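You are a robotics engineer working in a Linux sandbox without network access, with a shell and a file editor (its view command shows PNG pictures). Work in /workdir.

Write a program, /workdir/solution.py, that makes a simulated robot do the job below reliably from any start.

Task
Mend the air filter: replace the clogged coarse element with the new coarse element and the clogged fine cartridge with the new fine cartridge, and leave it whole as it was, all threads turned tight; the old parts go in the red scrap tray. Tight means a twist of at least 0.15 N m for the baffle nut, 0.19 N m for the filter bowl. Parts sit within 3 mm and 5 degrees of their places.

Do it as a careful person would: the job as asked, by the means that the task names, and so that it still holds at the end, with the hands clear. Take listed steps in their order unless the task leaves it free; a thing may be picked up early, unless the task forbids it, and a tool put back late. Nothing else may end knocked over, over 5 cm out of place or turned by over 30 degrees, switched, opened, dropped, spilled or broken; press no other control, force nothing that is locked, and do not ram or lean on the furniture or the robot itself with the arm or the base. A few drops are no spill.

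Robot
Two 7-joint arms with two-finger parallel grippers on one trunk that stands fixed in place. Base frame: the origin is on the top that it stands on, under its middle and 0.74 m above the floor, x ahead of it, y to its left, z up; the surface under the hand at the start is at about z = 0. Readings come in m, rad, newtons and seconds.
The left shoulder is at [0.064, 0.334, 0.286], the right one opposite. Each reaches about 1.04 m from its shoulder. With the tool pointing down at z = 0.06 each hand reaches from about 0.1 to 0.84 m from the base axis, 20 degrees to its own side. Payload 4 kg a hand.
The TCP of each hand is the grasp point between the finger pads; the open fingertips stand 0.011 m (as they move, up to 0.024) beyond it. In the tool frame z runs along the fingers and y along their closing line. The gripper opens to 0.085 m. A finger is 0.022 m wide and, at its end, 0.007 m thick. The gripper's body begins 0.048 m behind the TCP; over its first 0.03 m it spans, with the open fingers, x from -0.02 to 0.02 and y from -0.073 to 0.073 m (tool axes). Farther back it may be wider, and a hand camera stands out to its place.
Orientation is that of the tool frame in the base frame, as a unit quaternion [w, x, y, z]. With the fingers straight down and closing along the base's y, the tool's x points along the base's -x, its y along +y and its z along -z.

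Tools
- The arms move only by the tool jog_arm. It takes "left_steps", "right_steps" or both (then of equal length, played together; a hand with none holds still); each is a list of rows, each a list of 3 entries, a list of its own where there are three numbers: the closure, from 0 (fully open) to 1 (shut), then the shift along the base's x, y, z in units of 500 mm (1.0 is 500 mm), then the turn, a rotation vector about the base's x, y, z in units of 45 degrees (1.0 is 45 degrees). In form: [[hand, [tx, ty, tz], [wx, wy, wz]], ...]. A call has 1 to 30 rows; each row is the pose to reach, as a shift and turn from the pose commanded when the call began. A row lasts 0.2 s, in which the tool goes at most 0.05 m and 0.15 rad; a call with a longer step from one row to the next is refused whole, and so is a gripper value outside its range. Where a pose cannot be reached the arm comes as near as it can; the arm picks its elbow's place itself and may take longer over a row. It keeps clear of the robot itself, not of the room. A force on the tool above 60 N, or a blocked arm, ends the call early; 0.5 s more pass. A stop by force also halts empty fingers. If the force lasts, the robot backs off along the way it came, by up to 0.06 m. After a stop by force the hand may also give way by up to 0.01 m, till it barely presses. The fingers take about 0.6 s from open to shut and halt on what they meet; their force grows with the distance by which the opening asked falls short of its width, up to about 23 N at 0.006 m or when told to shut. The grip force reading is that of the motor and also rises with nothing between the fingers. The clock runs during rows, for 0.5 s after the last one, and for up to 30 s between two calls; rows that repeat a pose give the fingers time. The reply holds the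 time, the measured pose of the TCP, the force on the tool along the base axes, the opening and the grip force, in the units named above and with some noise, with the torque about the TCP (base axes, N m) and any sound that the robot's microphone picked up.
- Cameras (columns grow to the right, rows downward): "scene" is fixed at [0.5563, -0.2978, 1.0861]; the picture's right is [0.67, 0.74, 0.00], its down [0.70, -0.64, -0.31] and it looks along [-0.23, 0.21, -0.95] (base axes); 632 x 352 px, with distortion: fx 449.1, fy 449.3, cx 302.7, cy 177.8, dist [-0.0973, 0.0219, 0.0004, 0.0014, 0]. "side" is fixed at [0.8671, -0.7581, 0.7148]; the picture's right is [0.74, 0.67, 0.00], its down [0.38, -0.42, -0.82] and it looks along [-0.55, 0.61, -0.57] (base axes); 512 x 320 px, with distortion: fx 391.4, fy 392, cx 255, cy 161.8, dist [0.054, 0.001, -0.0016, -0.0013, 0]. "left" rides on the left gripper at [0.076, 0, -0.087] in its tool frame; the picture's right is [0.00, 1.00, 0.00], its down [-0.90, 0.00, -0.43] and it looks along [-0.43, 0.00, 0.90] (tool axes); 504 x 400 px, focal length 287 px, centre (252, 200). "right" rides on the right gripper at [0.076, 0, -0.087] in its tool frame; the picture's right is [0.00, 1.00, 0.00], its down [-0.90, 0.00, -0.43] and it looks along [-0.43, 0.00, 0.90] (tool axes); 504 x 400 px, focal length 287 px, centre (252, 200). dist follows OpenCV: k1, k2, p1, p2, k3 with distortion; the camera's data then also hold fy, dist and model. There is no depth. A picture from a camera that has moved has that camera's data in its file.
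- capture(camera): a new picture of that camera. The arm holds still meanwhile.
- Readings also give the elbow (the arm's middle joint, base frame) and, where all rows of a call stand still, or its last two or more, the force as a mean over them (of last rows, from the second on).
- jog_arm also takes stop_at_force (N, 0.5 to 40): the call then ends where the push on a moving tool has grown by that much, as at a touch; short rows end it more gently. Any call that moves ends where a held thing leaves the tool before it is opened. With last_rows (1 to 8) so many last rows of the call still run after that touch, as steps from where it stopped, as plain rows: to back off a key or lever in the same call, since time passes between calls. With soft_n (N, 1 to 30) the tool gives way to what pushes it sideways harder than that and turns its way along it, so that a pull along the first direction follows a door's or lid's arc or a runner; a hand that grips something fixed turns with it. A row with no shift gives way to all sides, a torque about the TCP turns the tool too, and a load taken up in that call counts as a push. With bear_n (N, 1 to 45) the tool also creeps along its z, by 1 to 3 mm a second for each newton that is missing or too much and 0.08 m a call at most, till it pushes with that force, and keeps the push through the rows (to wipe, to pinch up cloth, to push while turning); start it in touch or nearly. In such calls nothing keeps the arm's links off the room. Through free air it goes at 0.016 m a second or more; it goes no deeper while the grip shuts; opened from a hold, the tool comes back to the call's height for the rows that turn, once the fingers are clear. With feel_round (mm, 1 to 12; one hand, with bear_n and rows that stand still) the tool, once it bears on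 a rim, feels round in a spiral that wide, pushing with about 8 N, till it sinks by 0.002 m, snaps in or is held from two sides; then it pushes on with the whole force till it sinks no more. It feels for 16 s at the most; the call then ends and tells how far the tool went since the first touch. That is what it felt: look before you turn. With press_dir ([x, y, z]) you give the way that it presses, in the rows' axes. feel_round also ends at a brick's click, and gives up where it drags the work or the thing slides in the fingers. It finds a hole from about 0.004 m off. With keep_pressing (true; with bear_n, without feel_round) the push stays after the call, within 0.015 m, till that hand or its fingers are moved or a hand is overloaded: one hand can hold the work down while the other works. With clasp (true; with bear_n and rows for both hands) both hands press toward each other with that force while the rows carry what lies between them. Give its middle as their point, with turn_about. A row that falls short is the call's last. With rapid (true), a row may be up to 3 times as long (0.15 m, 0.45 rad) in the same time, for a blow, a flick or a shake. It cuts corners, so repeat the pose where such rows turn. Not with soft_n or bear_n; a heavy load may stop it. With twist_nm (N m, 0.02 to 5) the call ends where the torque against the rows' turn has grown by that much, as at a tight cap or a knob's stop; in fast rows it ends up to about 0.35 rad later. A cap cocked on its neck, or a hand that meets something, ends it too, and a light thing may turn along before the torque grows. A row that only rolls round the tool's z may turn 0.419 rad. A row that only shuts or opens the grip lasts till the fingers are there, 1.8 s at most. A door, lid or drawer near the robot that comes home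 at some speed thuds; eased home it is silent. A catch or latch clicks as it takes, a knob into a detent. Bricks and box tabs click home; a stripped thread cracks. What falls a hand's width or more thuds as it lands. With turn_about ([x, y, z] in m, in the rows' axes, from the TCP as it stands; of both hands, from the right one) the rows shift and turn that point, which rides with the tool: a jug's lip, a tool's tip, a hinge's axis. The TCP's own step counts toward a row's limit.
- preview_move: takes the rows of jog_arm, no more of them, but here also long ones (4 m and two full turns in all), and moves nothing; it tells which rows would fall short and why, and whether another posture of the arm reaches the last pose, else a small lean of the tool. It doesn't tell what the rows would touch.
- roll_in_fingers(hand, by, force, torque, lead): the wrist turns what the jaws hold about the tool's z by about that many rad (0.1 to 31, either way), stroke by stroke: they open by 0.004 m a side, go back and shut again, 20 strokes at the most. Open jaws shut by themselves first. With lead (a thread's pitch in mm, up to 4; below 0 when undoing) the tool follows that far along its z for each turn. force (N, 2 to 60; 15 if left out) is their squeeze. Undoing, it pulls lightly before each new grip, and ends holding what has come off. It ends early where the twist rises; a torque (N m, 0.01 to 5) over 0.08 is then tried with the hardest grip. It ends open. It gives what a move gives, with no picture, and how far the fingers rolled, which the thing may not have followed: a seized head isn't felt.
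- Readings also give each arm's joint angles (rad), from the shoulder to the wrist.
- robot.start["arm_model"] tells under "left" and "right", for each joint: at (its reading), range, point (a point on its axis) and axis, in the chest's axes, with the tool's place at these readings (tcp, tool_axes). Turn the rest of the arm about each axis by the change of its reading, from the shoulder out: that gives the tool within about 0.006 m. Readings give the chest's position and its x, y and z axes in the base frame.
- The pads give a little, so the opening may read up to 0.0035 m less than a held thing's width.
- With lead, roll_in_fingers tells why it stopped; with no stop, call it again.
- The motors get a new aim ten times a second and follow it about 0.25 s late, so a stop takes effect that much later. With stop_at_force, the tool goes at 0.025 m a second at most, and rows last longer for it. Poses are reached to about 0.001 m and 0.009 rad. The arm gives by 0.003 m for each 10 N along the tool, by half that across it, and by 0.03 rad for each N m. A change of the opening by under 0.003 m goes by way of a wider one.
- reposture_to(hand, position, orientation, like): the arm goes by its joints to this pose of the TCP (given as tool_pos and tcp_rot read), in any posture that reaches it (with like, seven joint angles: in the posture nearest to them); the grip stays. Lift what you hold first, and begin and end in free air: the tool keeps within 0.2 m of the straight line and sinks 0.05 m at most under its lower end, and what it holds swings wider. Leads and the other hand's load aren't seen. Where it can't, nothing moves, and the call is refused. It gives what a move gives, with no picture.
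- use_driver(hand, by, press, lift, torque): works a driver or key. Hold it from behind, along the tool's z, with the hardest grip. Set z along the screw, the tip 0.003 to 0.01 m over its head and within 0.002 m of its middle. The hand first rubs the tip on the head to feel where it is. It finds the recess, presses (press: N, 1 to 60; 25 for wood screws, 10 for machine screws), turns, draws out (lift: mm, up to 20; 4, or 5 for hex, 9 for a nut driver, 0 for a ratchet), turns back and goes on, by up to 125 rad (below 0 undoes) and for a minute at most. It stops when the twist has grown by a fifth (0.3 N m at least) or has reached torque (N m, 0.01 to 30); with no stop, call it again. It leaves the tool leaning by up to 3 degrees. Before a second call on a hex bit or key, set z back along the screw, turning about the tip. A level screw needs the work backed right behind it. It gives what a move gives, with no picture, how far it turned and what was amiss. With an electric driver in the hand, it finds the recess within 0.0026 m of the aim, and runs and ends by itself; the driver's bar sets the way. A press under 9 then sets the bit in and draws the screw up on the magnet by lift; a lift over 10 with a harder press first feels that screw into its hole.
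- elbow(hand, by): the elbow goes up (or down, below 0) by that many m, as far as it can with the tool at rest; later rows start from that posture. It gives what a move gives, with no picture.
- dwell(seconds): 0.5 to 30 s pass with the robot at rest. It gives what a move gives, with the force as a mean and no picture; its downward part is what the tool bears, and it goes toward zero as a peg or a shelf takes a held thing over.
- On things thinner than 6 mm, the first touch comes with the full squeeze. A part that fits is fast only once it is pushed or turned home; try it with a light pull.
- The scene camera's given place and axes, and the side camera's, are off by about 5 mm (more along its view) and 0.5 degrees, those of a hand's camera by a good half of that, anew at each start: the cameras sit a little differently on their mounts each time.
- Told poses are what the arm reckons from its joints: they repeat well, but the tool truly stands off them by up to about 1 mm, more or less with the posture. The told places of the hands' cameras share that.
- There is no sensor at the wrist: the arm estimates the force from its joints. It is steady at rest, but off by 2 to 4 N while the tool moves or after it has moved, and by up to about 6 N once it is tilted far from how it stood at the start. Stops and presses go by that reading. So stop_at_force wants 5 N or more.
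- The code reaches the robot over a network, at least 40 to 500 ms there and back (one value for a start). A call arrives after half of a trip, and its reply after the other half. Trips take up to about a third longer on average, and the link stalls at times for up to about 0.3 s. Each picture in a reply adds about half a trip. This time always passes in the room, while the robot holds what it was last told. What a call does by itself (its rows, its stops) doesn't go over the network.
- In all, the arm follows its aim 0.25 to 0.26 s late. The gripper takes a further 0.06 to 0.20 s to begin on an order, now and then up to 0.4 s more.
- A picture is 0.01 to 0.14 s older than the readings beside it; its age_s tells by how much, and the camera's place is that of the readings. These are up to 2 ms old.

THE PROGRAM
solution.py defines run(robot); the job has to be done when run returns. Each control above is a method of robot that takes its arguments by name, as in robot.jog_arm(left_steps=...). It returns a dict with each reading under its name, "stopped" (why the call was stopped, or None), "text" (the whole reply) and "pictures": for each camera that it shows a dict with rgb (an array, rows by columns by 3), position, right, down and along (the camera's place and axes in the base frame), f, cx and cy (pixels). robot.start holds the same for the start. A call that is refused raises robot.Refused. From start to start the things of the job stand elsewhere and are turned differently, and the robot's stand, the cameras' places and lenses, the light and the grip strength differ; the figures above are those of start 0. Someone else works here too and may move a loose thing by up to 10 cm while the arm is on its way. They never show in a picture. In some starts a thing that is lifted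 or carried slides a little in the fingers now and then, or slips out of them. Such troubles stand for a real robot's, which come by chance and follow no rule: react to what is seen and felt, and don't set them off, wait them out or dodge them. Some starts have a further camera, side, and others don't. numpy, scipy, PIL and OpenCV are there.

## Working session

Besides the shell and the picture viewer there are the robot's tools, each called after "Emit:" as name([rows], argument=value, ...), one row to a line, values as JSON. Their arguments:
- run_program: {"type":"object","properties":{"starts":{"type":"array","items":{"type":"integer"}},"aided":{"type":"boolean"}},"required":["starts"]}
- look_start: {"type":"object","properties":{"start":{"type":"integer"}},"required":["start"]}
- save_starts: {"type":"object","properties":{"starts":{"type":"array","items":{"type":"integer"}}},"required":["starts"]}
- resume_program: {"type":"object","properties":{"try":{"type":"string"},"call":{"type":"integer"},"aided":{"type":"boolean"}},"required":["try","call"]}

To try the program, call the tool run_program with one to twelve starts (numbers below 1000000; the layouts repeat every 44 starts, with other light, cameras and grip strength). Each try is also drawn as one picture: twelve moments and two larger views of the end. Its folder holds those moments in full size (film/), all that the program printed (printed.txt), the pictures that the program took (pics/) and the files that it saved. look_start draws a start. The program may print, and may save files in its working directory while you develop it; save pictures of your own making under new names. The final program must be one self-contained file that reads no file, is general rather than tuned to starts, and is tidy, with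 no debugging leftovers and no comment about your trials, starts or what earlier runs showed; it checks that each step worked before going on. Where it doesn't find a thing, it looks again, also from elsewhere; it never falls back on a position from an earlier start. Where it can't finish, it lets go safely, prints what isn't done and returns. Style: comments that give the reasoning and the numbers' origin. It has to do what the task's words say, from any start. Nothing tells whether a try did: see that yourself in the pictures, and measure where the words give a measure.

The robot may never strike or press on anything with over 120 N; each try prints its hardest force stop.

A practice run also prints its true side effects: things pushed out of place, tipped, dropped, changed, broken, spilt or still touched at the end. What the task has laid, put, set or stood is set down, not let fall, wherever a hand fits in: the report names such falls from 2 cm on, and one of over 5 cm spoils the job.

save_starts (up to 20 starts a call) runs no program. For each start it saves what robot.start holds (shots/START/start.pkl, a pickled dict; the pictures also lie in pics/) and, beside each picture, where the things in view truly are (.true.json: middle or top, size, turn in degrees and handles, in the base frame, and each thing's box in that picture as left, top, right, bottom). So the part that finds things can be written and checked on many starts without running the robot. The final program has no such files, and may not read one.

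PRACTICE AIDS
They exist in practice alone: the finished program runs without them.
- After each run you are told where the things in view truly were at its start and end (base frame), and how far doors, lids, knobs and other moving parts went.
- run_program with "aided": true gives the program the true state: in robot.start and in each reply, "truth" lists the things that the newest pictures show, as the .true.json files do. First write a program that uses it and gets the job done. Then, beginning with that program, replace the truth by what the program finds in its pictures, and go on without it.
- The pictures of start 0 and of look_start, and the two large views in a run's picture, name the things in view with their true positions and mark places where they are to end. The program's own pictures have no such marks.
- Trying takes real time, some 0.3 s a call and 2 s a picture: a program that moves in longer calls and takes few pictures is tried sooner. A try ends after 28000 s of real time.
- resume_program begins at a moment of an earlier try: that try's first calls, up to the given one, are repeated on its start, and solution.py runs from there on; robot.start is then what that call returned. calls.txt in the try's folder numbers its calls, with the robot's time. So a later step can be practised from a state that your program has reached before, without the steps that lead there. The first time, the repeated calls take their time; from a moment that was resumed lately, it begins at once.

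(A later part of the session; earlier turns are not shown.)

```bash
cd /workdir && cat src/d_room.py
```

```text
# ---------------------------------------------------------------------------------------- room

class Room:
    """What is known of the workplace."""

    def __init__(self):
        self.plate = self.tray = self.leaflet = self.bin = None     # poses (x, y, yaw)
        self.bin_score = 0.2                # how well the bin has been seen
        self.extent = np.zeros((2, 2))      # the bench's corners in the plate's frame
        self.cells = grid(np.arange(-0.7, 1.1, 0.02), np.arange(-1.0, 1.0, 0.02), [0])
        self.bare = np.zeros(len(self.cells), bool)     # cells that were seen to be plain bench
        self.taken = []         # places where a load has met something that was not seen
        self.coarse, self.fine = Station(-1, (0.003, 0.106)), Station(1, (0.006, 0.083))
        self.coarse_bowl = Part("coarse filter's bowl", BOWL, ("dark",), self.coarse, "filter")
        self.fine_bowl = Part("fine filter's bowl", BOWL, ("dark",), self.fine, "filter")
        self.nut = Part("baffle nut", NUT, ("blue",), self.coarse, "filter")
        self.old_element = Part("clogged element", ELEMENT, ("brown",), self.coarse, "filter")
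        self.new_element = Part("new element", ELEMENT, ("white",), self.coarse, "lost")
        self.old_cartridge = Part("clogged cartridge", CARTRIDGE, ("brown", "dark"), self.fine,
                                  "filter")
        self.new_cartridge = Part("new cartridge", CARTRIDGE, ("green", "dark"), self.fine, "lost")
        self.parts = [self.coarse_bowl, self.fine_bowl, self.nut, self.old_element,
                      self.new_element, self.old_cartridge, self.new_cartridge]

    def set_plate(self, pose):
        self.plate = pose
        for station in (self.coarse, self.fine):
            self.set_station(station, placed(pose, [station.side * STATION_OFFSET, 0, 0])[0, 0])

    def set_station(self, station, centre):
        station.centre = at_height(centre, 0)
        for part in self.parts:
            if part.station is station and part.place == "filter":
                self.seat(part)

    def seat(self, part):
        part.place, part.axis = "filter", UP
        part.foot = at_height(part.station.centre, part.kind.seat)

    def local(self, pose, points):
        return (points - at_height(pose, 0)) @ spin(pose[2])

    def within(self, pose, half, points):
        return (np.abs(self.local(pose, points)[..., :2]) < half[:2]).all(axis=-1)

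    def on_bench(self, points):
        flat = self.local(self.plate, points)[..., :2]
        return ((flat > self.extent[0]) & (flat < self.extent[1])).all(axis=-1)

    def under_leaflet(self, points):
        if self.leaflet is None:
            return np.zeros(len(points), bool)
        flat = self.local(self.leaflet, points)[:, :2]
        return (np.abs(flat - (0, 0.1)) < (0.2, 0.08)).all(axis=1)

    def raster(self, height):
        """Points 4 mm apart all over the bench, in rows and columns."""
        x, y = np.meshgrid(*(np.arange(low, high, 0.004) for low, high in self.extent.T))
        points = np.dstack([x, y, np.full_like(x, height)])
        return points @ spin(self.plate[2]).T + at_height(self.plate, 0)

    def in_tray(self, point):
        return self.tray is not None and self.within(self.tray, TRAY, point)

    def allowed(self, points):
        """Those of the points at which a part may be set down."""
        circles = [(point, 0.04) for point in self.taken]
        circles += [(part.middle, 0.14) for part in self.parts if part.crowded]
        for middle, radius in circles:
            points = points[apart(points, middle) > radius]
        return points

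    def floor(self, point):
        """The height of what would carry a part that had come to rest at this point."""
        if self.within(self.plate, HOUSINGS - 0.001, point):
            return HOUSING_TOP
        return PLATE[2] * self.within(self.plate, PLATE, point) + TRAY_FLOOR * self.in_tray(point)

    def landing(self, kind, foot, axis):
        """The foot and axis with which a part comes to rest, if it is let go at this pose."""
        middle, stands = foot + axis * kind.height / 2, abs(axis[2]) > 0.5
        sense = 1 if kind.reversible else np.sign(axis[2])
        axis = sense * UP if stands else unit(at_height(axis, 0))
        height = self.floor(middle) + (kind.height / 2 if stands else kind.radius)
        return at_height(middle, height) - axis * kind.height / 2, axis

    def hide_decoys(self, view):
        """The brass ports and the leaflet's drawings look like parts; one may show before them."""
        for side in (-1, 1):
            port = grid((side * 0.088, side * 0.11), (-0.009, 0.009), (0.026, 0.044))
            view.hide(view.hull(placed(self.plate, port)[0]), 7)
        if self.leaflet is not None:
            corners = [leaflet_face((-1.04, 1.04), (-0.02, 1.03)),
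                       grid((-LEAFLET[0], LEAFLET[0]), [0.193], [0])]
            view.hide(view.hull(placed(self.leaflet, np.vstack(corners))[0]), 7)

    def hide_lookalikes(self, view, part):
        """Hides what could be taken for this part, and marks the pixels of what it can rest on."""
        def covered(pose, size):
            return view.hull(placed(pose, grid((-1, 1), (-1, 1), (0, 1)) * size)[0])

        for other in self.parts:
            if (other is not part and other.place in ("filter", "bench", "tray")
                    and set(other.colours) & set(part.colours)):
                balls = part_balls(other.kind, other.foot, other.axis)[:, :3]
                view.hide(view.hull(balls + 0.4 * (balls - other.middle)))
        housings = covered(self.plate, HOUSINGS)
        # Corners of the plate and the bin pass for clogged parts, so these are searched last.
        for pose, size in ((self.plate, PLATE), (self.bin, BIN)):
            if pose is not None and "brown" in part.colours and not part.elusive:
                view.hide(covered(pose, size + 0.006) - housings)
        # Bits of the grey housings would pass for a white or a dark part, but not for the others.
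        vivid = part.colours[0] not in ("white", "dark")
        return np.maximum(view.any_of(("bench", "red", "orange")), vivid * housings)

    def note_bin(self, view):
        """Keeps the best sight of the parts bin. One from afar is never the best there can be."""
        limit = 0.62 if view.position[2] > 0.55 else 1.0
        seeds = view.blobs("orange", 0.06, 0.002, 0.1, 3)
        seeds = seeds[self.on_bench(seeds) & ~self.within(self.plate, PLATE + 0.08, seeds)]
        if self.bin_score < limit:
            score, pose = find_box(view, "orange", BIN, seeds)
            if score > self.bin_score:
                self.bin, self.bin_score = pose, min(score, limit)

    def note_bench(self, view):
        """Widens the known extent of the bench, and notes where it is bare."""
        points = self.local(self.plate, bench_points(view))[:, :2]
        if len(points) > 200:
            low, high = np.percentile(points, (0.1, 99.9), axis=0)
            self.extent = np.array([np.minimum(self.extent[0], low),
                                    np.maximum(self.extent[1], high)])
        self.bare |= view.read(view.colours["bench"] * view.open, self.cells) > 0.8

    def note_clutter(self, view, point):
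        """Notes what a close view shows not to be bench, within a hand's width of a point."""
        other = view.read((1 - view.colours["bench"]) * view.open, self.cells) > 0.8
        self.bare &= ~(other & (apart(self.cells, point) < 0.05))

    def filter_body(self):
        return [block(self.plate, (0, 0, 0), PLATE, 0.002),
                block(self.plate, (0, 0, 0), HOUSINGS, 0.003),
                block(self.plate, (0, 0, 0), (0.085, 0.05, 0.03), 0.002),           # their clamps
                block(self.plate, (0, 0, 0.035), (0.11, 0.009, 0.009), 0.003)]      # their ports

    def solids(self, skip=()):
        """All that the arms must keep clear of, but for the parts and stations in skip."""
        solids = [rod(*item) for item in MAST]
        if self.plate is None:      # nothing is known yet, so all that is low counts as taken
            return solids + [box(np.zeros(3), (2, 2, 0.28), np.eye(3), 0)]
        # The bench stands in a corner: walls run behind the leaflet and beyond the fine filter.
        solids += [block(self.plate, (self.extent[1, 0] + 0.5, 0, 0), (0.5, 3, 3), 0),
                   block(self.plate, (0, self.extent[1, 1] + 0.51, 0), (3, 0.5, 3), 0)]
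        solids += self.filter_body()
        if self.leaflet is not None:    # its face, its back and the hollow between them
            solids += [block(self.leaflet, LEAFLET * (0, 0.5, 0.5), (LEAFLET[0], 0.002, 0.153),
                             0.012, tip=-np.pi / 6),
                       block(self.leaflet, (0, 0.172, 0.13), (LEAFLET[0], 0.02, 0.133), 0.012),
                       block(self.leaflet, (0, 0.12, 0), (LEAFLET[0], 0.06, 0.09), 0.012)]
        for x, y in ((-1, 0), (1, 0), (0, -1), (0, 1)) if self.tray is not None else ():
            solids.append(block(self.tray, (TRAY - 0.003) * (x, y, 0),
                                np.where((x, y, 0), 0.003, TRAY), 0.004))
        if self.bin is not None:        # a poor fit may be off by 0.07 m, a good one by 0.015 m
            solids.append(block(self.bin, (0, 0, 0), BIN,
                                np.interp(self.bin_score, (0.45, 0.65), (0.07, 0.015))))
        for station in (self.coarse, self.fine):
            if station not in skip:
                solids.append(drum(station.centre, UP, 0.022, 0.071, 0.002))        # the neck
                solids.append(drum(station.centre, UP, *station.pin, 0.002))
        solids += [drum(part.foot, part.axis, part.kind.radius, part.kind.height, 0.003)
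                   for part in self.parts
                   if part.place in ("filter", "bench", "tray") and part not in skip
                   and not (part.place == "filter" and part.station in skip)]
        return solids


# ------------------------------------------------------------------------------------ planning

LYING = (np.pi / 2, -np.pi / 2)     # how far a part is tipped when it lies


@dataclass
class Reach:
    """A pose to work at, which the hand enters and leaves along a straight line."""
    arm: Arm
    pos: np.ndarray
    rot: np.ndarray
    lift: np.ndarray        # from it to where the hand arrives
    opening: float          # of the fingers, when they are not holding
    postures: np.ndarray    # above it, and at it
    cost: float
    turn: float = 0.0       # how far the hand may roll there

    @property
    def above(self):
        return self.pos + self.lift


def in_field(pos, rot, points):
    """For each pose of a hand, which points are in its camera's picture, clear of the fingers."""
    local = (points - pos[:, None]) @ rot - CAMERA
    along, down = local @ (-0.43, 0, 0.9), local @ (-0.9, 0, -0.43)
    return (np.abs(local[..., 1]) < 0.7 * along) & (np.abs(down + 0.25 * along) < 0.3 * along)


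class Planner:
    """Chooses poses that an arm can reach with room to spare."""

    def __init__(self, room, arms):
        self.room, self.arms = room, arms
        self.failed = []        # reaches that the hand did not get to, so others are better

    def other(self, arm):
        return self.arms[arm is self.arms[0]]

    def solids(self, arm, skip=()):
        """Of the other arm only the column counts here; the rest of it can make way."""
        return self.room.solids(skip) + self.other(arm).column

    def furniture(self, skip=()):
        return self.room.solids(skip) + [solid for arm in self.arms for solid in arm.column]

    def rate(self, arm, pos, rot, lift, on_hand, skip, slack=0.0):
        """Postures above and at each pose, and a cost that grows as room gets short."""
        pos, chain, solids = np.broadcast_to(pos, (len(rot), 3)), arm.chain, self.solids(arm, skip)
        (high, low), cost = np.full((2, len(rot), 7), np.nan), np.full(len(rot), np.inf)
        hand = on_hand[:, :3] @ rot.transpose(0, 2, 1) + pos[:, None]
        good = gaps(solids, hand, on_hand[:, 3]).min(axis=1) + slack > 0
        if good.any():
            low[good] = chain.inverse(pos[good], rot[good])
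            good &= chain.usable(low)
        if good.any():
            high[good] = chain.inverse((pos + lift)[good], rot[good], low[good])
            good &= chain.usable(high)
        if good.any():
            way = np.linspace(low[good], high[good], 4).reshape(-1, 7)
            room, height = (value.reshape(4, -1) for value in arm.clearance(way, on_hand, solids))
            clear = (room + slack * np.array([[1], [1], [0.5], [0]]) > 0) & (height > -0.001)
            cost[good] = np.where(clear.all(axis=0),
                                  3 * np.maximum(1 - room.min(axis=0) / 0.025, 0) ** 2
                                  + 0.05 * high[good, 6] ** 2
                                  + 0.1 * np.abs(high[good, 6] - arm.joints[6]), np.inf)
        for reach in self.failed:
            near = (np.linalg.norm(pos - reach.pos, axis=1) < 0.06) & (reach.arm is arm)
            cost += near * (1 + 2 * ((rot * reach.rot).sum(axis=(1, 2)) > 1 + 2 * np.cos(0.45)))
        return np.stack([high, low], axis=1), cost

    def sweep(self, arm, pos, height, opening, skip, turns):
        """An upright reach at which the hand can roll by one of the turns; larger is better."""
        count, lift = 32, height * UP
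        rot = hand_rotation(headings(count))
        postures, cost = self.rate(arm, pos, rot, lift, hand_balls(opening), skip)
        options = []
        for turn in turns:
            steps = round(turn / TURN * count)
            passed = [np.roll(cost, -step) for step in range(min(steps, 0), max(steps, 0) + 1)]
            worst = np.max(passed, axis=0) + 0.3 * cost + abs(turns[0]) - abs(turn)
            k = np.argmin(worst)
            options.append(Reach(arm, pos, rot[k], lift, opening, postures[k], worst[k],
                                 steps * TURN / count))
        best = min(options, key=lambda reach: reach.cost)
        return best if np.isfinite(best.cost) else None

    def at_filter(self, part, arm, sense):
        """The reach for taking a part off the filter (sense 1) or putting it on (sense -1)."""
        kind, station = part.kind, part.station
        # Up there a load clears the pin and the parts beneath it, and empty fingers clear the part.
        lift = max(station.pin[1] - kind.seat, kind.height - kind.grip + 0.021) + 0.02
        turns = sense * np.array([2.75, 2.35, 1.95, 1.55, 1.0] if kind.pitch else [0.0])
        return self.sweep(arm, at_height(station.centre, kind.seat + kind.grip), lift,
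                          kind.width + 0.018, (station,), turns)

    def from_above(self, part, arm, foot):
        """The reach for taking a standing part with two grips that cross."""
        kind = part.kind
        options = [self.sweep(arm, foot + kind.grip * UP, HOVER - kind.grip, kind.width + spare,
< truncated lines 278-327 >
...r.
            lowest = level + 0.003 + 0.006 * np.cos(lean) + 0.012 * np.abs(np.sin(lean))
            pos[:, 2] = np.maximum(pos[:, 2], lowest)
            pos -= PINCH * rot[:, :, 2]
            # Into a cramped place the hand comes along its fingers, else straight down.
            way_out = -rot[:, :, 2] if cramped else UP[None]
            lift = way_out * np.clip((HOVER - pos[:, 2:]) / way_out[:, 2:], 0.07, 0.13)
            best, span = {}, part.span(pos[0], rot[0])
            for spare in (0.022, 0.012):
                opening = span + spare
                postures, cost = self.rate(arm, pos, rot, lift, hand_balls(opening), (part,), slack)
                cost[self.spoiled(part, pos, rot, span, opening)] = np.inf
                cost += (2 * np.abs(lean) + 3 * np.abs(roll) + 80 * (0.022 - spare)
                         + (span != kind.width) + (which > 0) + (which > 2))
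                for k in np.flatnonzero(np.isfinite(cost)):
                    if lean[k] not in best or cost[k] < best[lean[k]].cost:
                        best[lean[k]] = Reach(arm, pos[k], rot[k], lift[k], opening, postures[k],
                                              cost[k])
            reaches += best.values()
        return reaches

    def unhooking(self, arm):
        """The level shift, if any, after which a load lifts without catching on anything."""
        balls = arm.on_hand()
        shifts = np.vstack([0 * UP, 0.03 * spin(headings(16))[:, :, 0]])
        way = np.linspace(0.002 * UP, shifts + 0.002 * UP, 4)
        way = np.vstack([way, np.linspace(way[-1], shifts + 0.06 * arm.way_out, 8)])
        centres = way[:, :, None] + balls[:, :3] @ arm.rot.T + arm.pos
        room = gaps(self.furniture(), centres, balls[:, 3])
        overlap = np.maximum(-room.min(axis=2), 0).mean(axis=0)
        return shifts[np.argmin(overlap + 0.05 * np.linalg.norm(shifts, axis=1))]

    def placings(self, arm, part, hold, spots, tips, lift=0.065 * UP):
        """Reaches that set a held part down on spots (point, cost), tipped so far; best first."""
        points, costs = (np.array([spot[k] for spot in spots]) for k in (0, 1))
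        kind, (foot, axis), reaches = part.kind, hold, []
        end_on = abs(axis[1]) > 0.7
        opening = (kind.height if end_on else kind.width) + 0.016
        balls = np.vstack([hand_balls(opening), part_balls(kind, foot, axis)])
        # The fingertips may touch down first, if the part is then only a few mm above the bench.
        # A grasp is planned with a smaller gap, since the hold will not be just as foreseen.
        gap = 0.012 if part.place == "hand" else 0.009
        for tipped in tips if len(points) else ():
            lean = (np.arctan2(axis[0], -axis[2]) + tipped + np.pi) % TURN - np.pi
            if end_on:      # it stays level however the hand leans
                lean = 0.0 if tipped == LYING[0] else np.inf
            if abs(lean) > 1.3:
                continue
            which, yaws = grid(range(len(points)), headings(16)).T
            which, rot = which.astype(int), hand_rotation(yaws, lean)
            middle = foot + axis * kind.height / 2
            height = kind.height / 2 * abs(np.cos(tipped)) + kind.radius * abs(np.sin(tipped))
            below = (balls[:, 3] - (balls[:, :3] - middle) @ rot[0, 2]).max()
            pos = points[which] + np.clip(below, height, height + gap) * UP - rot @ middle
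            postures, cost = self.rate(arm, pos, rot, lift, balls, (part,))
            # Of two spots that are about as good, the hand keeps to the one that it is above.
            cost += costs[which] + 0.3 * (apart(pos, arm.pos) > 0.05)
            reaches += [Reach(arm, pos[k], rot[k], lift, opening, postures[k], cost[k])
                        for k in np.flatnonzero(np.isfinite(cost))]
        return sorted(reaches, key=lambda reach: reach.cost)

    def in_tray(self, arm, part, hold):
        """The reach that puts a held part in the tray: standing, else aslant, else lying."""
        if sum(reach.arm is arm and self.room.in_tray(reach.pos) for reach in self.failed) == 3:
            return None     # the other arm may have a better way there
        offsets = grid(np.linspace(-0.057, 0.057, 7), np.linspace(-0.036, 0.036, 5), [TRAY_FLOOR])
        spots = [(point, 3 * np.linalg.norm(point - part.station.centre))
                 for point in self.room.allowed(placed(self.room.tray, offsets)[0])]
        for tips in ((0, np.pi), (0.16, -0.16), LYING):
            for reach in self.placings(arm, part, hold, spots, tips, 0.055 * UP):
                return reach
        return None

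    def spots(self, part, arms):
        """Free places on the bench that these arms reach, the roomiest near its filter first."""
        room = self.room
        shape = len(np.unique(room.cells[:, 0])), -1
        # Gaps left by small things close up; a hand's width is kept from the bench's edge.
        bare = cv2.morphologyEx(room.bare.reshape(shape).astype(np.uint8), cv2.MORPH_CLOSE,
                                np.ones((3, 3), np.uint8))
        cells = room.allowed(room.cells[cv2.erode(bare, np.ones((5, 5), np.uint8)).ravel() > 0])
        edge = room.local(room.plate, cells)[:, :2]
        edge = np.minimum(edge - room.extent[0], room.extent[1] - edge).min(axis=1)
        solids = self.furniture((part,))
        space = np.min([gaps(solids, cells + z * UP, 0) for z in (0.01, 0.06, 0.13)], axis=0)
        cost = (3 * np.linalg.norm(cells - part.station.centre, axis=1)
                + 3 * ramp(space, 0.11, 0.04) ** 2 + ramp(edge, 0.13, 0.05))
        cost[(space < 0.045) | (edge < 0.05)] = np.inf
        for arm in arms:
            out = apart(cells, arm.chain.points[0])
            cost += ramp(out, 0.3, 0.24) + ramp(out, 0.6, 0.7) + np.where(
                (out < 0.245) | (out > 0.7), np.inf, 0)
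        chosen = []
        for k in np.argsort(cost)[:np.isfinite(cost).sum()]:
            if all(np.linalg.norm(cells[k] - cells[j]) > 0.035 for j in chosen):
                chosen.append(k)
            if len(chosen) == 12:
                break
        return list(zip(cells[chosen], cost[chosen]))

    def handy_spots(self, part, giver, taker):
        """Free places from which the taker can pick the part up from above; and dearer, others."""
        handy = []
        for point, cost in self.spots(part, [giver, taker]):
            reach = self.from_above(part, taker, point)
            handy += [(point, cost + reach.cost)] if reach else []
            if len(handy) == 4:
                break
        return handy + [(point, cost + 8) for point, cost in self.spots(part, [giver])[::2]]

    def standing(self, arm, part, hold, spots):
        return self.placings(arm, part, hold, spots, (0, np.pi) if part.kind.reversible else (0,))

    def any_grasps(self, part, taker):
        """Either arm's grasps, the best first, each with the hold that it gives."""
        grasps = []
        for cramped in (False, True):
            if all(reach.cost > 4 for reach in grasps):
                grasps += [reach for arm in self.arms for reach in self.grasps(part, arm, cramped)]
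        grasps.sort(key=lambda reach: reach.cost + 1.5 * (reach.arm is not taker))
        return [(reach, part.hold(reach.pos, reach.rot)) for reach in grasps]

    def erecting(self, part, grasps, spots):
        """The one of the grasps after which a part is best stood on one of that arm's spots."""
        best, least = None, np.inf
        for reach, hold in grasps:
            # A hemmed-in part is better moved first than grasped aslant with no room to spare.
            if reach.cost < min(least, grasps[0][0].cost + 4):
                for place in self.standing(reach.arm, part, hold, spots[reach.arm])[:1]:
                    if reach.cost + place.cost < least:
                        best, least = reach, reach.cost + place.cost
        return best

    def aside(self, arm, part, hold, taker):
        """The reach that leaves a held part handy for the taker.

        It is stood up if the hold allows that, or else laid so that the next grasp will.
        """
        spots = {arm: self.handy_spots(part, arm, taker)}
        for reach in self.standing(arm, part, hold, spots[arm]):
            return reach
        spots[self.other(arm)] = self.handy_spots(part, self.other(arm), taker)
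        options = self.placings(arm, part, hold, spots[arm], LYING)
        fresh, tried = [], [part]       # laying it down as it was would gain nothing
        for reach in options:
            foot, axis = self.room.landing(part.kind, reach.pos + reach.rot @ hold[0],
                                           reach.rot @ hold[1])
            if len(fresh) < 24 and not any(np.linalg.norm(foot - other.foot) < 0.1
                                           and axis @ other.axis > 0.8 for other in tried):
                laid = replace(part, place="bench", foot=foot, axis=axis)
                grasps = [grasp for grasp in self.any_grasps(laid, taker) if grasp[0].cost < 3.5]
                if self.erecting(laid, grasps, spots):
                    return reach
                fresh.append(reach)
                tried.append(laid)
        options = fresh or options or self.placings(arm, part, hold, spots[arm], [np.pi])
        return options[0] if options else None

    def shifting(self, part, taker):
        """A grasp after which a part can be left handier for the taker; standing, if possible."""
        grasps = self.any_grasps(part, taker)
        arms = {reach.arm for reach, _ in grasps}
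        spots = {arm: self.handy_spots(part, arm, taker) for arm in arms}
        return self.erecting(part, grasps, spots) or next(
            (reach for reach, hold in grasps
             if self.placings(reach.arm, part, hold, spots[reach.arm], LYING + (0,))), None)

    def for_fitting(self, part, taker):
        """A grasp, and whether it is the last: one that holds the part upright and centred."""
        reach = part.upright and self.from_above(part, taker, part.foot)
        return (reach, True) if reach and reach.cost < 4 else (self.shifting(part, taker), False)

    def for_scrapping(self, part, taker):
        """A grasp, and whether it is the last: one with which the part can go in the tray."""
        for reach, hold in self.any_grasps(part, taker)[:8]:
            if self.in_tray(reach.arm, part, hold):
                return reach, True
        return self.shifting(part, taker), False

    def work_zone(self, arm):
        """The space that an arm is likely to need, as solids."""
        room = self.room
        points = [room.coarse.centre, room.fine.centre]
        points += [part.foot for part in room.parts if part.place == "bench"]
        points += [] if room.tray is None else [room.tray]
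        shoulder = arm.chain.points[1]
        return [solid for point in points for solid in (
            rod(at_height(point, 0), at_height(point, 0.45), 0.09),
            rod(at_height(point, 0.45), at_height((shoulder + point) / 2, 0.65), 0.06))]

    def rests(self, arm, needed):
        """Postures in which an idle arm is less in the other's way than now, the best first."""
        chain, now = arm.chain, arm.joints
        bearing, out, height = grid(headings(24), (0.2, 0.3, 0.42), (0.34, 0.44)).T
        pos = round_about(chain.points[0], bearing, out, height)
        joints = chain.inverse(pos, hand_rotation(bearing))
        joints = np.vstack([joints * [1, 1, 1, 1, 1, 1, 0] + [0, 0, 0, 0, 0, 0, roll]
                            for roll in (-1.6, 0, 1.6)])
        joints = np.vstack([now, joints[chain.usable(joints)]])
        centres, radii = arm_balls(chain, joints, arm.on_hand())
        solids = self.solids(arm) + self.other(arm).solids()
        room = arm.clearance(joints, arm.on_hand(), solids)[0]
        zone = self.work_zone(self.other(arm))
        cost = (30 * ramp(gaps(needed, centres, radii).min(axis=1), 0.06, -0.06)
                + (ramp(gaps(zone, centres, radii), 0.1, -0.1) ** 2).sum(axis=1)
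                + 2 * ramp(room, 0.06, 0.02) + 0.15 * np.linalg.norm(joints - now, axis=1))
        cost[1:] += np.where(room[1:] > 0.02, 1.0, np.inf)
        joints, cost, staying = joints[cost < cost[0]], cost[cost < cost[0]], cost[0]
        if len(joints):     # one that lies beyond the mast or the other arm is hard to get to
            way = np.linspace(now, joints, 10)[2:].reshape(-1, 7)
            room = arm.clearance(way, arm.on_hand(), solids)[0].reshape(8, -1)
            cost += 6 * (room.min(axis=0) < 0)
        return [joints[k] for k in np.argsort(cost) if cost[k] < staying]

    def viewpoints(self, interest):
        """Reaches from which a hand camera sees most of the cells of interest, the best first."""
        cells, reaches = self.room.cells[interest > 0], []
        bearing, out, yaw = grid(headings(16), (0.27, 0.4, 0.55), headings(6)).T
        rot = hand_rotation(bearing + yaw)
        for arm in self.arms:
            pos = round_about(arm.chain.points[0], bearing, out, 0.3)
            postures, cost = self.rate(arm, pos, rot, 0.0, arm.on_hand(), ())
            effort = 1 + 0.1 * np.linalg.norm(postures[:, 0] - arm.joints, axis=1)
            gain = in_field(pos, rot, cells) @ interest[interest > 0] / effort
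            reaches += [Reach(arm, pos[k], rot[k], 0.0, arm.opening, postures[k], -gain[k])
                        for k in np.flatnonzero(cost < 1)]
        return sorted(reaches, key=lambda reach: reach.cost)

    def close_views(self, part):
        """Reaches from which a hand camera has a clear view of a part, the best first."""
        bearing, out, yaw, height, lean = grid(headings(8), (0.04, 0.12, 0.2), headings(8),
                                               (0.16, 0.25), (0, 0.5, -0.5)).T
        pos, rot = round_about(part.middle, bearing, out, height), hand_rotation(yaw, lean)
        useful = in_field(pos, rot, part.anchors).all(axis=1)
        pos, rot, lean = pos[useful], rot[useful], lean[useful]
        sight = pos + rot @ CAMERA - part.middle
        effort = 10 * np.linalg.norm(sight, axis=1) + np.abs(lean)
        end_on = np.abs(unit(sight) @ part.axis)
        if not part.sure:
            effort += 4 * ramp(end_on, 0.6, 0.4)
        if part.kind is BOWL:       # its collar is faint when seen through its dome
            effort += 3 * ramp(end_on, 0.85, 0.95)
        rays = part.middle + np.linspace(0.15, 1, 18)[:, None, None] * sight
        effort += 4 * ramp(gaps(self.furniture((part,)), rays, 0).min(axis=0), 0.015, -0.005)
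        reaches = []
        for arm in self.arms:
            postures, cost = self.rate(arm, pos, rot, 0.0, arm.on_hand(), ())
            cost += effort + 2 * np.linalg.norm(pos - arm.pos, axis=1)
            reaches += [Reach(arm, pos[k], rot[k], 0.0, arm.opening, postures[k], cost[k])
                        for k in np.flatnonzero(np.isfinite(cost))]
        return sorted(reaches, key=lambda reach: reach.cost)
```

```bash
cd /workdir && sed -n 1,330p src/e_job.py
```

```text
# ----------------------------------------------------------------------------------------- job

class Job:
    def __init__(self, robot):
        self.robot = robot
        readings = dict(robot.start)
        self.arms = [Arm(robot, side, readings) for side in ("left", "right")]
        self.trunk = MAST + [item for arm in self.arms for item in column(arm.chain)]
        self.room = Room()
        self.planner = Planner(self.room, self.arms)
        self.fixed = [name for name in ("scene", "side") if name in robot.start["pictures"]]
        self.offsets = {}       # corrections to the told places of the fixed cameras

    # ---- seeing

    def view(self, camera, picture):
        view = View(picture)
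        view.position += self.offsets.get(camera, 0)
        balls = [np.column_stack([np.linspace(one, other, 30), np.full(30, radius)])
                 for one, other, radius in self.trunk]
        for arm in self.arms:
            on_hand = arm.on_hand()
            centres, radii = arm_balls(arm.chain, arm.joints, on_hand)
            centres[0, :len(on_hand)] = on_hand[:, :3] @ arm.rot.T + arm.pos
            own = np.column_stack([centres[0], radii])
            # A hand's camera sees its load and fingers, corners and all, but not what it is on.
            if camera == arm.side:
                own = own[:len(on_hand)][on_hand[:, 2] > -0.08] * (1, 1, 1, 1.55)
            balls.append(own)
        balls = np.vstack(balls)
        view.hide_robot(balls[:, :3], balls[:, 3])
        return view

    def capture(self, camera):
        return self.view(camera, self.robot.capture(camera=camera)["pictures"][camera])

    def look(self, camera):
        view = self.capture(camera)
        self.room.hide_decoys(view)
        self.room.note_bin(view)
        return view

    def survey(self):
        """Finds the filter, and then the room around it."""
        room = self.room
        for count in range(5):
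            views = {name: self.capture(name) for name in self.robot.start["pictures"]}
            plate = find_plate(views.values())
            if plate is not None:
                room.set_plate(plate)
                return self.map_room(views)
            # The arms hide it. Drawn in high up they show more, and turned they look another way.
            for arm in self.arms:
                shoulder = at_height(arm.chain.points[1], 0.42)
                self.move_high(arm, shoulder + (0.2 + 0.05 * count, 0, 0), count * TURN / 5)
        raise Setback("the filter is nowhere to be seen")

    def map_room(self, views):
        """Lines the fixed cameras up with the plate, and finds all else that these views show."""
        room = self.room
        for name in self.fixed:
            fit = fit_plate(views[name], room.plate)
            if fit is not None:
                shift = at_height(room.plate - fit, 0)
                views[name].position += shift
                self.offsets[name] = self.offsets.get(name, 0) + shift
        if room.leaflet is None:    # the first sight is the best; later the arms are in the way
            room.leaflet = find_leaflet(views.values(), room.plate)
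        for view in views.values():
            room.hide_decoys(view)
            room.note_bench(view)
        for view in views.values():
            room.note_bin(view)
        self.spot_tray(views.values())
        for part in (room.new_element, room.new_cartridge):
            self.spot_part(part, views.values(), near=part.place != "lost")

    def spot_tray(self, views):
        room, tray = self.room, max(map(find_tray, views), key=lambda result: result[0])[1]
        if tray is None:
            return False
        for part in room.parts:
            if part.place == "tray" and room.tray is not None:      # it goes along with the tray
                part.foot = part.foot + at_height(tray - room.tray, 0)
        room.tray = tray
        return True

    def fits(self, part, view, near):
        """Yields scored poses (score, foot, axis) that a loose part may have in this view."""
        room, kind, shown = self.room, part.kind, view.sight
        ground, fits = room.hide_lookalikes(view, part), []
        for k, piece in enumerate(kind.shape):
            seeds = [seed for level in (HOUSING_TOP, 0.0)
                     for seed in part_seeds(view, ground, part, piece, room.raster(level))
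                     if abs(room.floor(seed) - level) < 0.01
                     and (part.fallen or not room.within(room.plate, PLATE, seed))]
            if near:
                last = part.anchors[k]
                seeds = [last] + [seed for seed in seeds if 0.012 < apart(seed, last) < 0.14]
            seeds = [at_height(seed, room.floor(seed)) for seed in seeds[:16]]
            fits += find_part(view, ground, part, piece, seeds)
        view.sight = shown
        fixtures = room.filter_body() + [rod(*item) for item in self.trunk]
        for score, foot, axis in fits:
            fit = replace(part, foot=foot, axis=axis)
            if (gaps(fixtures, fit.middle, 0) < min(kind.radius, kind.height / 2) - 0.008
                    or not room.on_bench(fit.middle) or room.under_leaflet(fit.anchors).any()):
                continue
            # From some sides a standing and a lying part look alike; then it stays as it was.
            score -= (0.03 if part.fallen or part.misses else 0.15) * (fit.lying != part.lying)
            score -= 0.2 * sum(np.linalg.norm(fit.middle - miss) < 0.03 for miss in part.misses)
            if part.foot is not None:   # less evidence will do where it is expected
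                moved = apart(fit.anchors, part.anchors).min()
                score += 0.18 * near * ramp(moved, 0.045, 0.025) - 0.08 * moved
            yield score, foot, axis

    def spot_part(self, part, views, near=False):
        """Looks for a loose part all over the bench, or only near its last place."""
        fits = [(*fit, view) for view in views for fit in self.fits(part, view, near)]
        score, foot, axis, view = max(fits, key=lambda fit: fit[0], default=(0, None, None, None))
        if score < 0.6:
            return False
        same = axis @ part.axis
        part.foot, part.axis = foot, axis
        if part is self.room.new_cartridge:
            sense = find_foot(view, part)
            part.sure = bool(sense or (part.sure and abs(same) > 0.8 and part.place != "lost"))
            if (sense or same) < 0:
                part.turn_over()
        part.place = "tray" if self.room.in_tray(part.middle) else "bench"
        return True

    def inspect(self, part):
        """Goes for a close look at a part, and for another if its ends could not be told apart.

        Tells whether the part is about where it should be. If not, it is lost.
        """
        for _ in range(3):
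            arm = self.visit(self.planner.close_views(part))
            if arm and not self.spot_part(part, [self.look(arm.side)], near=True):
                part.lose()
                return False
            if part.sure or not arm:
                break
        part.sure = True        # a wrong guess will show once it stands
        return True

    def tour(self, around):
        """Yields ever new views: first from where the cameras are, then of what is still unseen."""
        room, cells = self.room, self.room.cells
        interest = room.on_bench(cells) / (1 + (apart(cells, around) / 0.2) ** 2)
        interest[gaps(self.planner.solids(self.arms[0]), cells + 0.075 * UP, 0) < 0] *= 0.1
        arm, from_afar = min(self.arms, key=lambda arm: np.linalg.norm(arm.pos - around)), 0.0
        for count in range(12):
            for camera in ([arm.side] if arm else []) + (self.fixed if count % 2 == 0 else []):
                view = self.look(camera)
                yield view
                seen = view.read(view.colours["bench"] * view.open, cells)
                if camera in self.fixed:
                    from_afar = np.maximum(from_afar, seen)
                else:
                    interest *= 1 - 0.7 * seen
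            arm = self.visit(self.planner.viewpoints(interest * (1 - 0.7 * from_afar)))
            if arm:
                interest[in_field(arm.pos[None], arm.rot[None], cells)[0]] *= 0.4

    def seek(self, part):
        """Searches the bench for a part. What seems to be it from afar is checked from close by."""
        last = replace(part)
        for view in self.tour(self.room.coarse.centre if part.foot is None else part.foot):
            while self.spot_part(part, [view]):
                if not self.inspect(part):
                    part.foot, part.axis = last.foot, last.axis
                elif part.upright and apart(part.foot, part.station.centre) < 0.012:
                    self.room.seat(part)
                    raise Setback(f"the {part.name} has fallen onto its place")
                else:
                    return
        if part.fallen and not part.elusive:
            self.room.seat(part)    # it would be hard to see there, so the hand will feel for it
        part.misses.clear()
        part.elusive = True
        raise Setback(f"the {part.name} is nowhere to be seen")

    def seek_tray(self):
        room = self.room
        if not any(self.spot_tray([view]) for view in self.tour(room.fine.centre)):
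            raise Setback("the scrap tray is nowhere to be seen")

    # ---- moving

    def go(self, arm, goal, pos, rot):
        """Takes an arm to a posture by a free way. Tells whether there was one."""
        solids = self.planner.solids(arm) + self.planner.other(arm).solids()
        on_hand = arm.on_hand()
        path = route(arm.chain, arm.joints, goal, on_hand,
                     lambda joints: np.minimum(*arm.clearance(joints, on_hand, solids)),
                     arm.part is not None)
        if path:
            arm.drive(path, pos, rot, solids)
        return bool(path)

    def move_high(self, arm, pos, yaw):
        rot = hand_rotation(yaw + np.array([0, np.pi]))
        postures, cost = self.planner.rate(arm, pos, rot, 0.0, arm.on_hand(), ())
        k = np.argmin(cost)
        if np.isfinite(cost[k]):
            self.go(arm, postures[k, 0], pos, rot[k])

    def raise_hand(self, arm):
        if arm.pos[2] < 0.29:
            self.move_high(arm, at_height(arm.pos, 0.3), np.arctan2(-arm.rot[0, 1], arm.rot[1, 1]))

    def make_way(self, arm, postures):
        """Has the other arm stand clear of this one's way through the postures."""
        other = self.planner.other(arm)
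        way = np.vstack([np.linspace(one, two, 4) for one, two in zip(postures, postures[1:])])
        tcp, _, points, _ = arm.chain.forward(way)
        needed = [solid for k in range(len(way)) for solid in (
            rod(points[k, 1], points[k, 3], 0.06), rod(points[k, 3], points[k, 5], 0.055),
            rod(points[k, 5], tcp[k], 0.1))]
        barred = []     # rests at about the same bearing are barred by the same things
        for goal in self.planner.rests(other, needed):
            if all(abs(goal[0] - bearing) > 0.5 for bearing in barred):
                if self.go(other, goal, *(item[0] for item in other.chain.forward(goal)[:2])):
                    return
                barred.append(goal[0])
        if barred:
            self.raise_hand(other)

    def travel(self, reach):
        """Brings the hand to above a reach."""
        arm = reach.arm
        shift, turn = np.linalg.norm(arm.pos - reach.above), np.linalg.norm(arm.rot - reach.rot)
        near = shift + 0.1 * turn < 0.03
        if not near:
            self.make_way(arm, [arm.joints, *reach.postures])
        self.planner.failed.append(reach)       # till it is proved otherwise
        if not self.go(arm, reach.postures[0], reach.above, reach.rot):
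            if not near:
                raise Setback(f"the {arm.side} arm has no free way to {reach.above.round(2)}")
            arm.glide(reach.above, reach.rot)
        self.planner.failed.pop()

    def visit(self, reaches):
        """Goes to one of the first of these reaches, and tells with which arm."""
        for reach in reaches[:20:4]:
            with suppress(Setback):
                self.travel(reach)
                return reach.arm
        return None

    def approach(self, reach):
        """Brings the empty hand to above a reach, with the fingers set for it."""
        if abs(reach.arm.opening - reach.opening) > 0.003:
            reach.arm.open(reach.opening)
        self.travel(reach)

    def descend(self, reach):
        arm = reach.arm
        arm.way_out = unit(reach.lift)
        if arm.feel_to(reach.pos, 10) and arm.feel_to(reach.pos, 10):
            self.planner.failed.append(reach)
            raise Setback(f"something is under the {arm.side} hand at {arm.pos.round(3)}")
        if not arm.arrive():
            arm.glide(reach.pos, reach.rot)

    def lower(self, arm, height):
        """Lowers the load till it touches, and tells how far above the expected height that is.

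        An early stop may be the force reading's own error, so it is tried once more, harder.
        """
        for force in (6, 9):
            if not arm.probe(height - 0.012, force):
                raise Setback(f"nothing bears the {arm.part.name} where it should")
            if arm.pos[2] < height + 0.002:
                break
        return arm.pos[2] - height

    def let_go(self, reach):
        reach.arm.open(reach.opening)
        reach.arm.glide(at_height(reach.arm.pos, reach.above[2]))

    # ---- loose parts

    def look_around(self, reach, skip=None):
        """Looks down from above a reach, since what is near it may have been moved meanwhile."""
        view = self.look(reach.arm.side)
        for part in self.room.parts:
            if (part is not skip and part.place in ("bench", "tray") and view.misses(part)
                    and apart(part.foot, reach.pos) < 0.2):
                self.spot_part(part, [view])
        return view

    def set_down(self, arm, plan):
        """Sets the load down where the plan has it after a look from above."""
        room, part, looks = self.room, arm.part, []
        for _ in range(6):
            reach = plan()
            if not reach:
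                break
            self.travel(reach)
            if any(apart(reach.pos, pos) < 0.05 for pos in looks):
                return self.touch_down(reach)
            looks, view = looks + [reach.pos], self.look_around(reach)
            if room.in_tray(reach.pos):
                self.check_tray(view)
            else:
                room.note_clutter(view, arm.foot)
        raise Setback(f"there is no place for the {part.name}")

    def check_tray(self, view):
        if not (self.spot_tray([view]) or self.spot_tray([self.look(name) for name in self.fixed])):
            self.room.tray = None
            raise Setback("the scrap tray has gone")

    def touch_down(self, reach):
        room, arm, part = self.room, reach.arm, reach.arm.part
        if self.lower(arm, reach.pos[2]) > MOST_SLIDE:
            room.taken.append(arm.foot)
            raise Setback(f"something is under the {part.name}")
        part.foot, part.axis = room.landing(part.kind, arm.foot, arm.rot @ arm.hold[1])
        part.place = "tray" if room.in_tray(part.middle) else "bench"
        self.let_go(reach)

    def put_aside(self, arm, taker=None):
        part, taker = arm.part, taker or arm.part.station.arm
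        self.set_down(arm, lambda: self.planner.aside(arm, part, arm.hold, taker))
```

```bash
cd /workdir && sed -n 330,700p src/e_job.py
```

```text
    def grasp(self, part, reach):
        """Takes a part and lifts it.

        A grip centres a standing part only along the closing line, so if the hand can roll there, a
        second grip follows across the first; after it the part's axis is the tool's.
        """
        arm = reach.arm
        self.descend(reach)
        try:
            arm.shut(part)
        except Setback:
            part.misses.append(part.middle)
            raise
        if reach.turn:
            for sense in (1,) if abs(reach.turn) > 1.4 else (1, -1, 1):
                arm.regrip(part, reach.pos, sense * reach.turn)
            part.foot = at_height(arm.pos, part.foot[2])
        arm.carry(part)
        shift = self.planner.unhooking(arm)
        if shift.any():
            arm.feel_to(reach.pos + shift + 0.002 * UP, 15)
        arm.glide(reach.pos + shift + 0.06 * arm.way_out)

    def make_room(self, part):
        """Moves the nearest loose neighbour away from a part. Tells whether there was one."""
        room, shifting = self.room, self.planner.shifting
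        away = {other: apart(other.middle, part.middle)
                for other in room.parts if other is not part and other.place == "bench"}
        for other in sorted(away, key=away.get):
            if away[other] < 0.14 and shifting(other, other.station.arm):
                part.crowded = True
                arm = self.fetch(other, lambda *job: (shifting(*job), True), other.station.arm)
                self.put_aside(arm)
                return True
        return False

    def fetch(self, part, plan, taker):
        """Gets a loose part into a hand as the plan wants it, if need be after moving it first."""
        looks = []      # the reaches that were planned when it was seen from close by
        for _ in range(24):
            if part.lying and not part.sure:
                self.inspect(part)
            if part.place == "lost":
                self.seek(part)
            reach, last = plan(part, taker)
            if not reach and part.place == "bench" and self.make_room(part):
                continue
            if not reach:
                part.lose()
                raise Setback(f"no hand can get at the {part.name}")
            self.approach(reach)
            # It may have been moved at any time, so the hand looks once more when it has got there.
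            if len(looks) > 2 or (looks and looks[-1].arm is reach.arm
                                  and np.linalg.norm(looks[-1].pos - reach.pos) < 0.03):
                self.grasp(part, reach)
                if last:
                    return reach.arm
                self.put_aside(reach.arm, taker)
                looks = []
            else:
                view = self.look_around(reach, part)
                seen = view.shows(part) and self.spot_part(part, [view], near=True)
                looks = looks + [reach] if seen or self.inspect(part) else []
        raise Setback(f"the {part.name} could not be picked up")

    # ---- the filter

    def at_filter(self, part, sense):
        reach = self.planner.at_filter(part, part.station.arm, sense)
        if not reach:
            raise Setback(f"there is no room to work at the {part.name}")
        return reach

    def choose_arms(self):
        """Each filter gets the arm that has most room at it; one arm for both saves making way."""
        room, costs = self.room, {}
        for arm, bowl in itertools.product(self.arms, (room.coarse_bowl, room.fine_bowl)):
            reach = self.planner.at_filter(bowl, arm, 1)
            cost, out = reach.cost if reach else 99, apart(bowl.foot, arm.chain.points[0])
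            costs[arm, bowl.station] = cost + 2 * ramp(out, 0.3, 0.22) + out
        room.coarse.arm, room.fine.arm = min(
            itertools.product(self.arms, repeat=2),
            key=lambda pair: (costs[pair[0], room.coarse] + costs[pair[1], room.fine]
                              + 5 * (pair[0] is not pair[1])))

    def prepare(self):
        """Sees everything that the job needs before the filter is opened."""
        room = self.room
        if room.plate is None:
            self.survey()
        for _ in range(3):
            self.choose_arms()
            reach = self.at_filter(room.coarse_bowl, 1)
            self.approach(reach)
            views = {name: self.capture(name) for name in self.fixed + [reach.arm.side]}
            close = views[reach.arm.side]
            plate, axis = fit_plate(close, room.plate), find_plug(close, room.coarse.centre)
            if axis is None:
                room.plate = None
                self.planner.failed.append(reach)
                raise Setback("the filter does not show from close by")
            # From here the plate's ends are hidden, so it gives only the direction.
            yaw = (room.plate if plate is None else plate)[2]
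            plate = axis + spin(yaw) @ (STATION_OFFSET, 0, yaw)
            swapped = nut_vote(close, plate) < -0.1
            if swapped:
                room.extent, room.leaflet = -room.extent[::-1], None
            room.set_plate(plate + [0, 0, np.pi * swapped])
            self.map_room(views)
            if not swapped:
                break
        if room.tray is None:
            self.seek_tray()
        for part in (room.new_element, room.new_cartridge):
            if part.place == "lost":
                self.seek(part)

    def feel_axis(self, part, reach):
        """Finds a filter's axis by touch: a grip on a fixed part draws the hand onto its middle.

        One grip tells the place along its closing line, so two that cross tell all of it.
        """
        room, arm, station = self.room, reach.arm, part.station
        lines, places = [arm.rot[:2, 1]], [arm.rot[:2, 1] @ arm.pos[:2]]
        for sense in (1, -1) * 3:
            arm.regrip(part, reach.pos, sense * min(reach.turn, np.pi / 2))
            lines, places = [lines[-1], arm.rot[:2, 1]], [places[-1], arm.rot[:2, 1] @ arm.pos[:2]]
            before, reach.pos = reach.pos, at_height(np.linalg.solve(lines, places), reach.pos[2])
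            if sense < 0 and np.linalg.norm(reach.pos - before) < 0.001:
                break
        if not room.coarse.felt:    # the whole plate was seen off by as much
            room.set_plate(room.plate + at_height(reach.pos - station.centre, 0))
        room.set_station(station, reach.pos)
        station.felt = True

    def unscrew(self, part, reach):
        """Turns stroke by stroke till the part follows a light pull."""
        arm, kind = reach.arm, part.kind
        lead = kind.pitch * reach.turn / TURN
        pos, rows = reach.pos + np.clip(part.rise, 0, kind.travel) * UP, []
        for _ in range(int(1.5 * kind.travel / lead) + 2):
            part.rise += lead
            end = reach.pos + np.clip(part.rise, 0, kind.travel) * UP
            rows += arm.rolling(pos, reach.rot, reach.turn, end[2] - pos[2])
            # Pulled 3 mm, the arm gives and the part feels 10 N if the thread still holds.
            arm.send(rows + [(1.0, end + 0.003 * UP, rows[-1][2])] * 2)
            arm.check_grip(part)
            if arm.pos[2] > end[2] + 0.0016:
                return
            pos, rows = end, arm.regripping(kind, end, -reach.turn)
        raise Setback(f"the {part.name} does not come off its thread")

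    def take_off(self, part):
        """Takes a part off the filter and lifts it clear."""
        reach, kind, station = self.at_filter(part, 1), part.kind, part.station
        arm = reach.arm
        self.approach(reach)
        try:
            self.descend(replace(reach, pos=reach.pos + np.clip(part.rise, 0, kind.travel) * UP))
            arm.shut(part)
        except Setback:
            if part.fallen:
                part.lose()
            elif not self.room.coarse.felt:
                self.room.plate = None
            raise
        part.fallen = False
        if not station.felt:
            self.feel_axis(part, reach)
        if kind.pitch:
            self.unscrew(part, reach)
        part.foot = arm.pos - kind.grip * UP
        arm.carry(part)
        if arm.probe(reach.above[2], 20) and arm.probe(reach.above[2], 20):
            arm.part = None
            self.room.seat(part)
            raise Setback(f"the {part.name} is stuck")
        arm.arrive()
        return arm

    def insert(self, part, reach):
        """Lowers a held part onto its stud, spigot or neck, feeling round if it meets the rim."""
        arm, kind = reach.arm, part.kind
        self.travel(reach)
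        home = kind.seat + kind.travel + arm.pos[2] - arm.foot[2]
        before, above = np.inf, self.lower(arm, home)
        while above > MOST_SLIDE or (kind.pitch and not self.start_thread(part, reach)):
            if above > before - 0.003:      # feeling round has brought it no lower
                raise Setback(f"the {part.name} does not go onto its place")
            # The spiral leaves a push to one side, which the next stop at a touch takes off.
            arm.press(10, feel_round=5)
            before, above = above, self.lower(arm, home)

    def start_thread(self, part, reach):
        """Makes the first stroke, slowly and with a light push. Tells whether the thread took."""
        arm, kind = reach.arm, part.kind
        # The hand goes round the filter's axis, since the part may be off the middle of the pads.
        centre, pos = part.station.centre, at_height(arm.foot, arm.pos[2] - 0.0015)
        lead = kind.pitch * reach.turn / TURN
        arm.send([(1.0, centre + spin(share * reach.turn) @ (pos - centre) + share * lead * UP,
                   spin(share * reach.turn) @ reach.rot) for share in np.linspace(0, 1, 22)])
        height, (pos, rot) = arm.pos[2], arm.aim
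        arm.send([(1.0, at_height(pos, height + 0.003), rot)] * 2)
        if arm.pos[2] > height + 0.0016:
            arm.send(arm.rolling(*arm.aim, -reach.turn))
            return False
        arm.send([(1.0, at_height(pos, height), rot)])
        part.rise = kind.travel + lead
        return True

    def tighten(self, part, reach, twist):
        """Tells whether the part stands this twist. The hand ends open."""
        arm, angle = reach.arm, min(0.7, abs(reach.turn) / 2)
        midway = spin(reach.turn / 2) @ reach.rot
        arm.regrip(part, reach.pos + max(part.rise, 0) * UP, arm.roll_to(midway))
        tight = arm.call("roll_in_fingers", "rose to the torque", hand=arm.side, by=angle, force=60,
                         torque=twist)
        arm.open(part.kind.width + 0.01)
        part.rise -= 0 if tight else part.kind.pitch * angle / TURN
        return tight

    def screw_home(self, part, reach):
        """Turns stroke by stroke till the twist rises, then tightens."""
        arm, kind = reach.arm, part.kind
        lead = kind.pitch * reach.turn / TURN
        # The first grip may be one in which the part has slid, so the fingers open where they are.
        arm.open(kind.width + 0.01)
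        while part.rise > -0.4 * kind.travel:
            pos = reach.pos + max(part.rise, 0) * UP
            arm.regrip(part, pos, arm.roll_to(reach.rot))
            stroke = arm.rolling(pos, arm.aim[1], reach.turn, max(lead, -max(part.rise, 0)))
            stopped = arm.send(stroke, "torque grew", twist_nm=0.25)
            part.rise -= kind.pitch * arm.roll_to(reach.rot) / TURN
            if (stopped or part.rise < 0) and self.tighten(part, reach, kind.twists[0]):
                break
        else:       # it must be home by now, so the fingers are too weak for the twist aimed at
            if not any(self.tighten(part, reach, twist) for twist in kind.twists[1:]):
                raise Setback(f"the {part.name} does not get tight")
        if part.rise > 0.35 * kind.travel:
            raise Setback(f"the {part.name} jammed before it was home")

    # ---- the steps

    def remove(self, part):
        """Takes a part off and stands it on the bench."""
        if self.room.plate is None:
            self.prepare()
        if part.place == "filter":
            self.put_aside(self.take_off(part))
        elif part.place == "lost":
            self.seek(part)

    def scrap(self, part):
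        """Takes a clogged part off and puts it in the tray, with the other arm if it is too far."""
        planner, tray = self.planner, self.room.tray
        # An arm has most freedom about 0.45 m from its column.
        taker = min(self.arms, key=lambda arm: abs(apart(tray, arm.chain.points[0]) - 0.45))
        arm = self.take_off(part) if part.place == "filter" else None
        if arm and not planner.in_tray(arm, part, arm.hold):
            self.put_aside(arm, taker)
        if part.place == "lost":
            self.seek(part)
        fallen_in = part.place == "tray"
        try:
            if part.place != "hand":
                arm = self.fetch(part, planner.for_scrapping, taker)
        except Setback:
            if not (fallen_in and part.fallen and self.room.in_tray(part.middle)):
                raise
            part.place = "tray"     # it stays as it fell, since the fingers do not fit in beside it
            return self.recover()
        self.set_down(arm, lambda: planner.in_tray(arm, part, arm.hold))
        view = self.look(arm.side)
        if not self.spot_part(part, [view], near=True) and view.misses(part):
            part.lose()
        if part.place != "tray":
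            raise Setback(f"the {part.name} is not in the tray")

    def fit(self, part):
        """Puts a part on the filter and turns it tight. One that a setback left there is redone."""
        arm, kind = part.station.arm, part.kind
        if part.place == "filter":
            self.take_off(part)
        else:
            self.fetch(part, self.planner.for_fitting, arm)
        reach = self.at_filter(part, -1)
        self.insert(part, reach)
        if not kind.pitch:      # if an insert were still not home, its nut or bowl would not take
            arm.press(15)
        arm.part = None
        self.room.seat(part)
        if kind.pitch:
            self.screw_home(part, reach)
        self.let_go(reach)

    def recover(self):
        """After a setback: hands up, loads on the bench, and nothing taken for granted."""
        for arm in self.arms:
            part = arm.part
            if arm.lost_load:
                arm.part, part.place, part.foot, part.fallen = None, "lost", arm.foot, True
                if apart(part.foot, part.station.centre) < 0.01:
                    self.room.seat(part)        # it has most likely fallen straight onto its place
                self.robot.dwell(seconds=2)     # it may roll for a while
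            if not arm.part and arm.closure == 1:
                arm.open(max(arm.opening + 0.016, 0.05))
            if arm.pos[2] < 0.2:
                arm.back_out(min(0.09, 0.21 - arm.pos[2]))
            if arm.part:
                self.put_aside(arm)
        if self.room.plate is not None and self.room.tray is None:
            self.seek_tray()

    def withdraw(self):
        """Takes the hands well clear of everything."""
        with suppress(Setback):
            self.recover()
        for arm in self.arms:
            if arm.part:    # there is no good place for it, so it goes onto whatever is below
                arm.probe(arm.pos[2] - arm.foot[2], 8)
                arm.open(arm.opening + 0.016)
                arm.back_out(0.09)
            self.raise_hand(arm)

    def attempt(self, step, *arguments):
        """Runs a step till it works, twelve times at the most."""
        self.planner.failed.clear()
        for count in range(12):
            try:
                if count:
                    self.recover()
                step(*arguments)
                return True
            except Setback as setback:
                print(f"Setback: {setback}")
        return False

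    def run(self):
        room = self.room
        # Assembly follows the leaflet: element, nut, cartridge, bowls.
        steps = [("find the filter, the tray and the new parts", self.prepare),
                 ("take off the coarse filter's bowl", self.remove, room.coarse_bowl),
                 ("take off the baffle nut", self.remove, room.nut),
                 ("put the clogged element in the tray", self.scrap, room.old_element),
                 ("fit the new element", self.fit, room.new_element),
                 ("tighten the baffle nut", self.fit, room.nut),
                 ("take off the fine filter's bowl", self.remove, room.fine_bowl),
                 ("put the clogged cartridge in the tray", self.scrap, room.old_cartridge),
                 ("fit the new cartridge", self.fit, room.new_cartridge),
                 ("tighten the fine filter's bowl", self.fit, room.fine_bowl),
                 ("tighten the coarse filter's bowl", self.fit, room.coarse_bowl)]
        while steps and self.attempt(*steps[0][1:]):
            steps.pop(0)
        self.attempt(self.withdraw)
        if steps:
            print("Not done: " + "; ".join(step[0] for step in steps) + ".")
        else:
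            print("Both inserts are replaced, all threads are tight, the old parts are scrapped.")


def run(robot):
    Job(robot).run()
```

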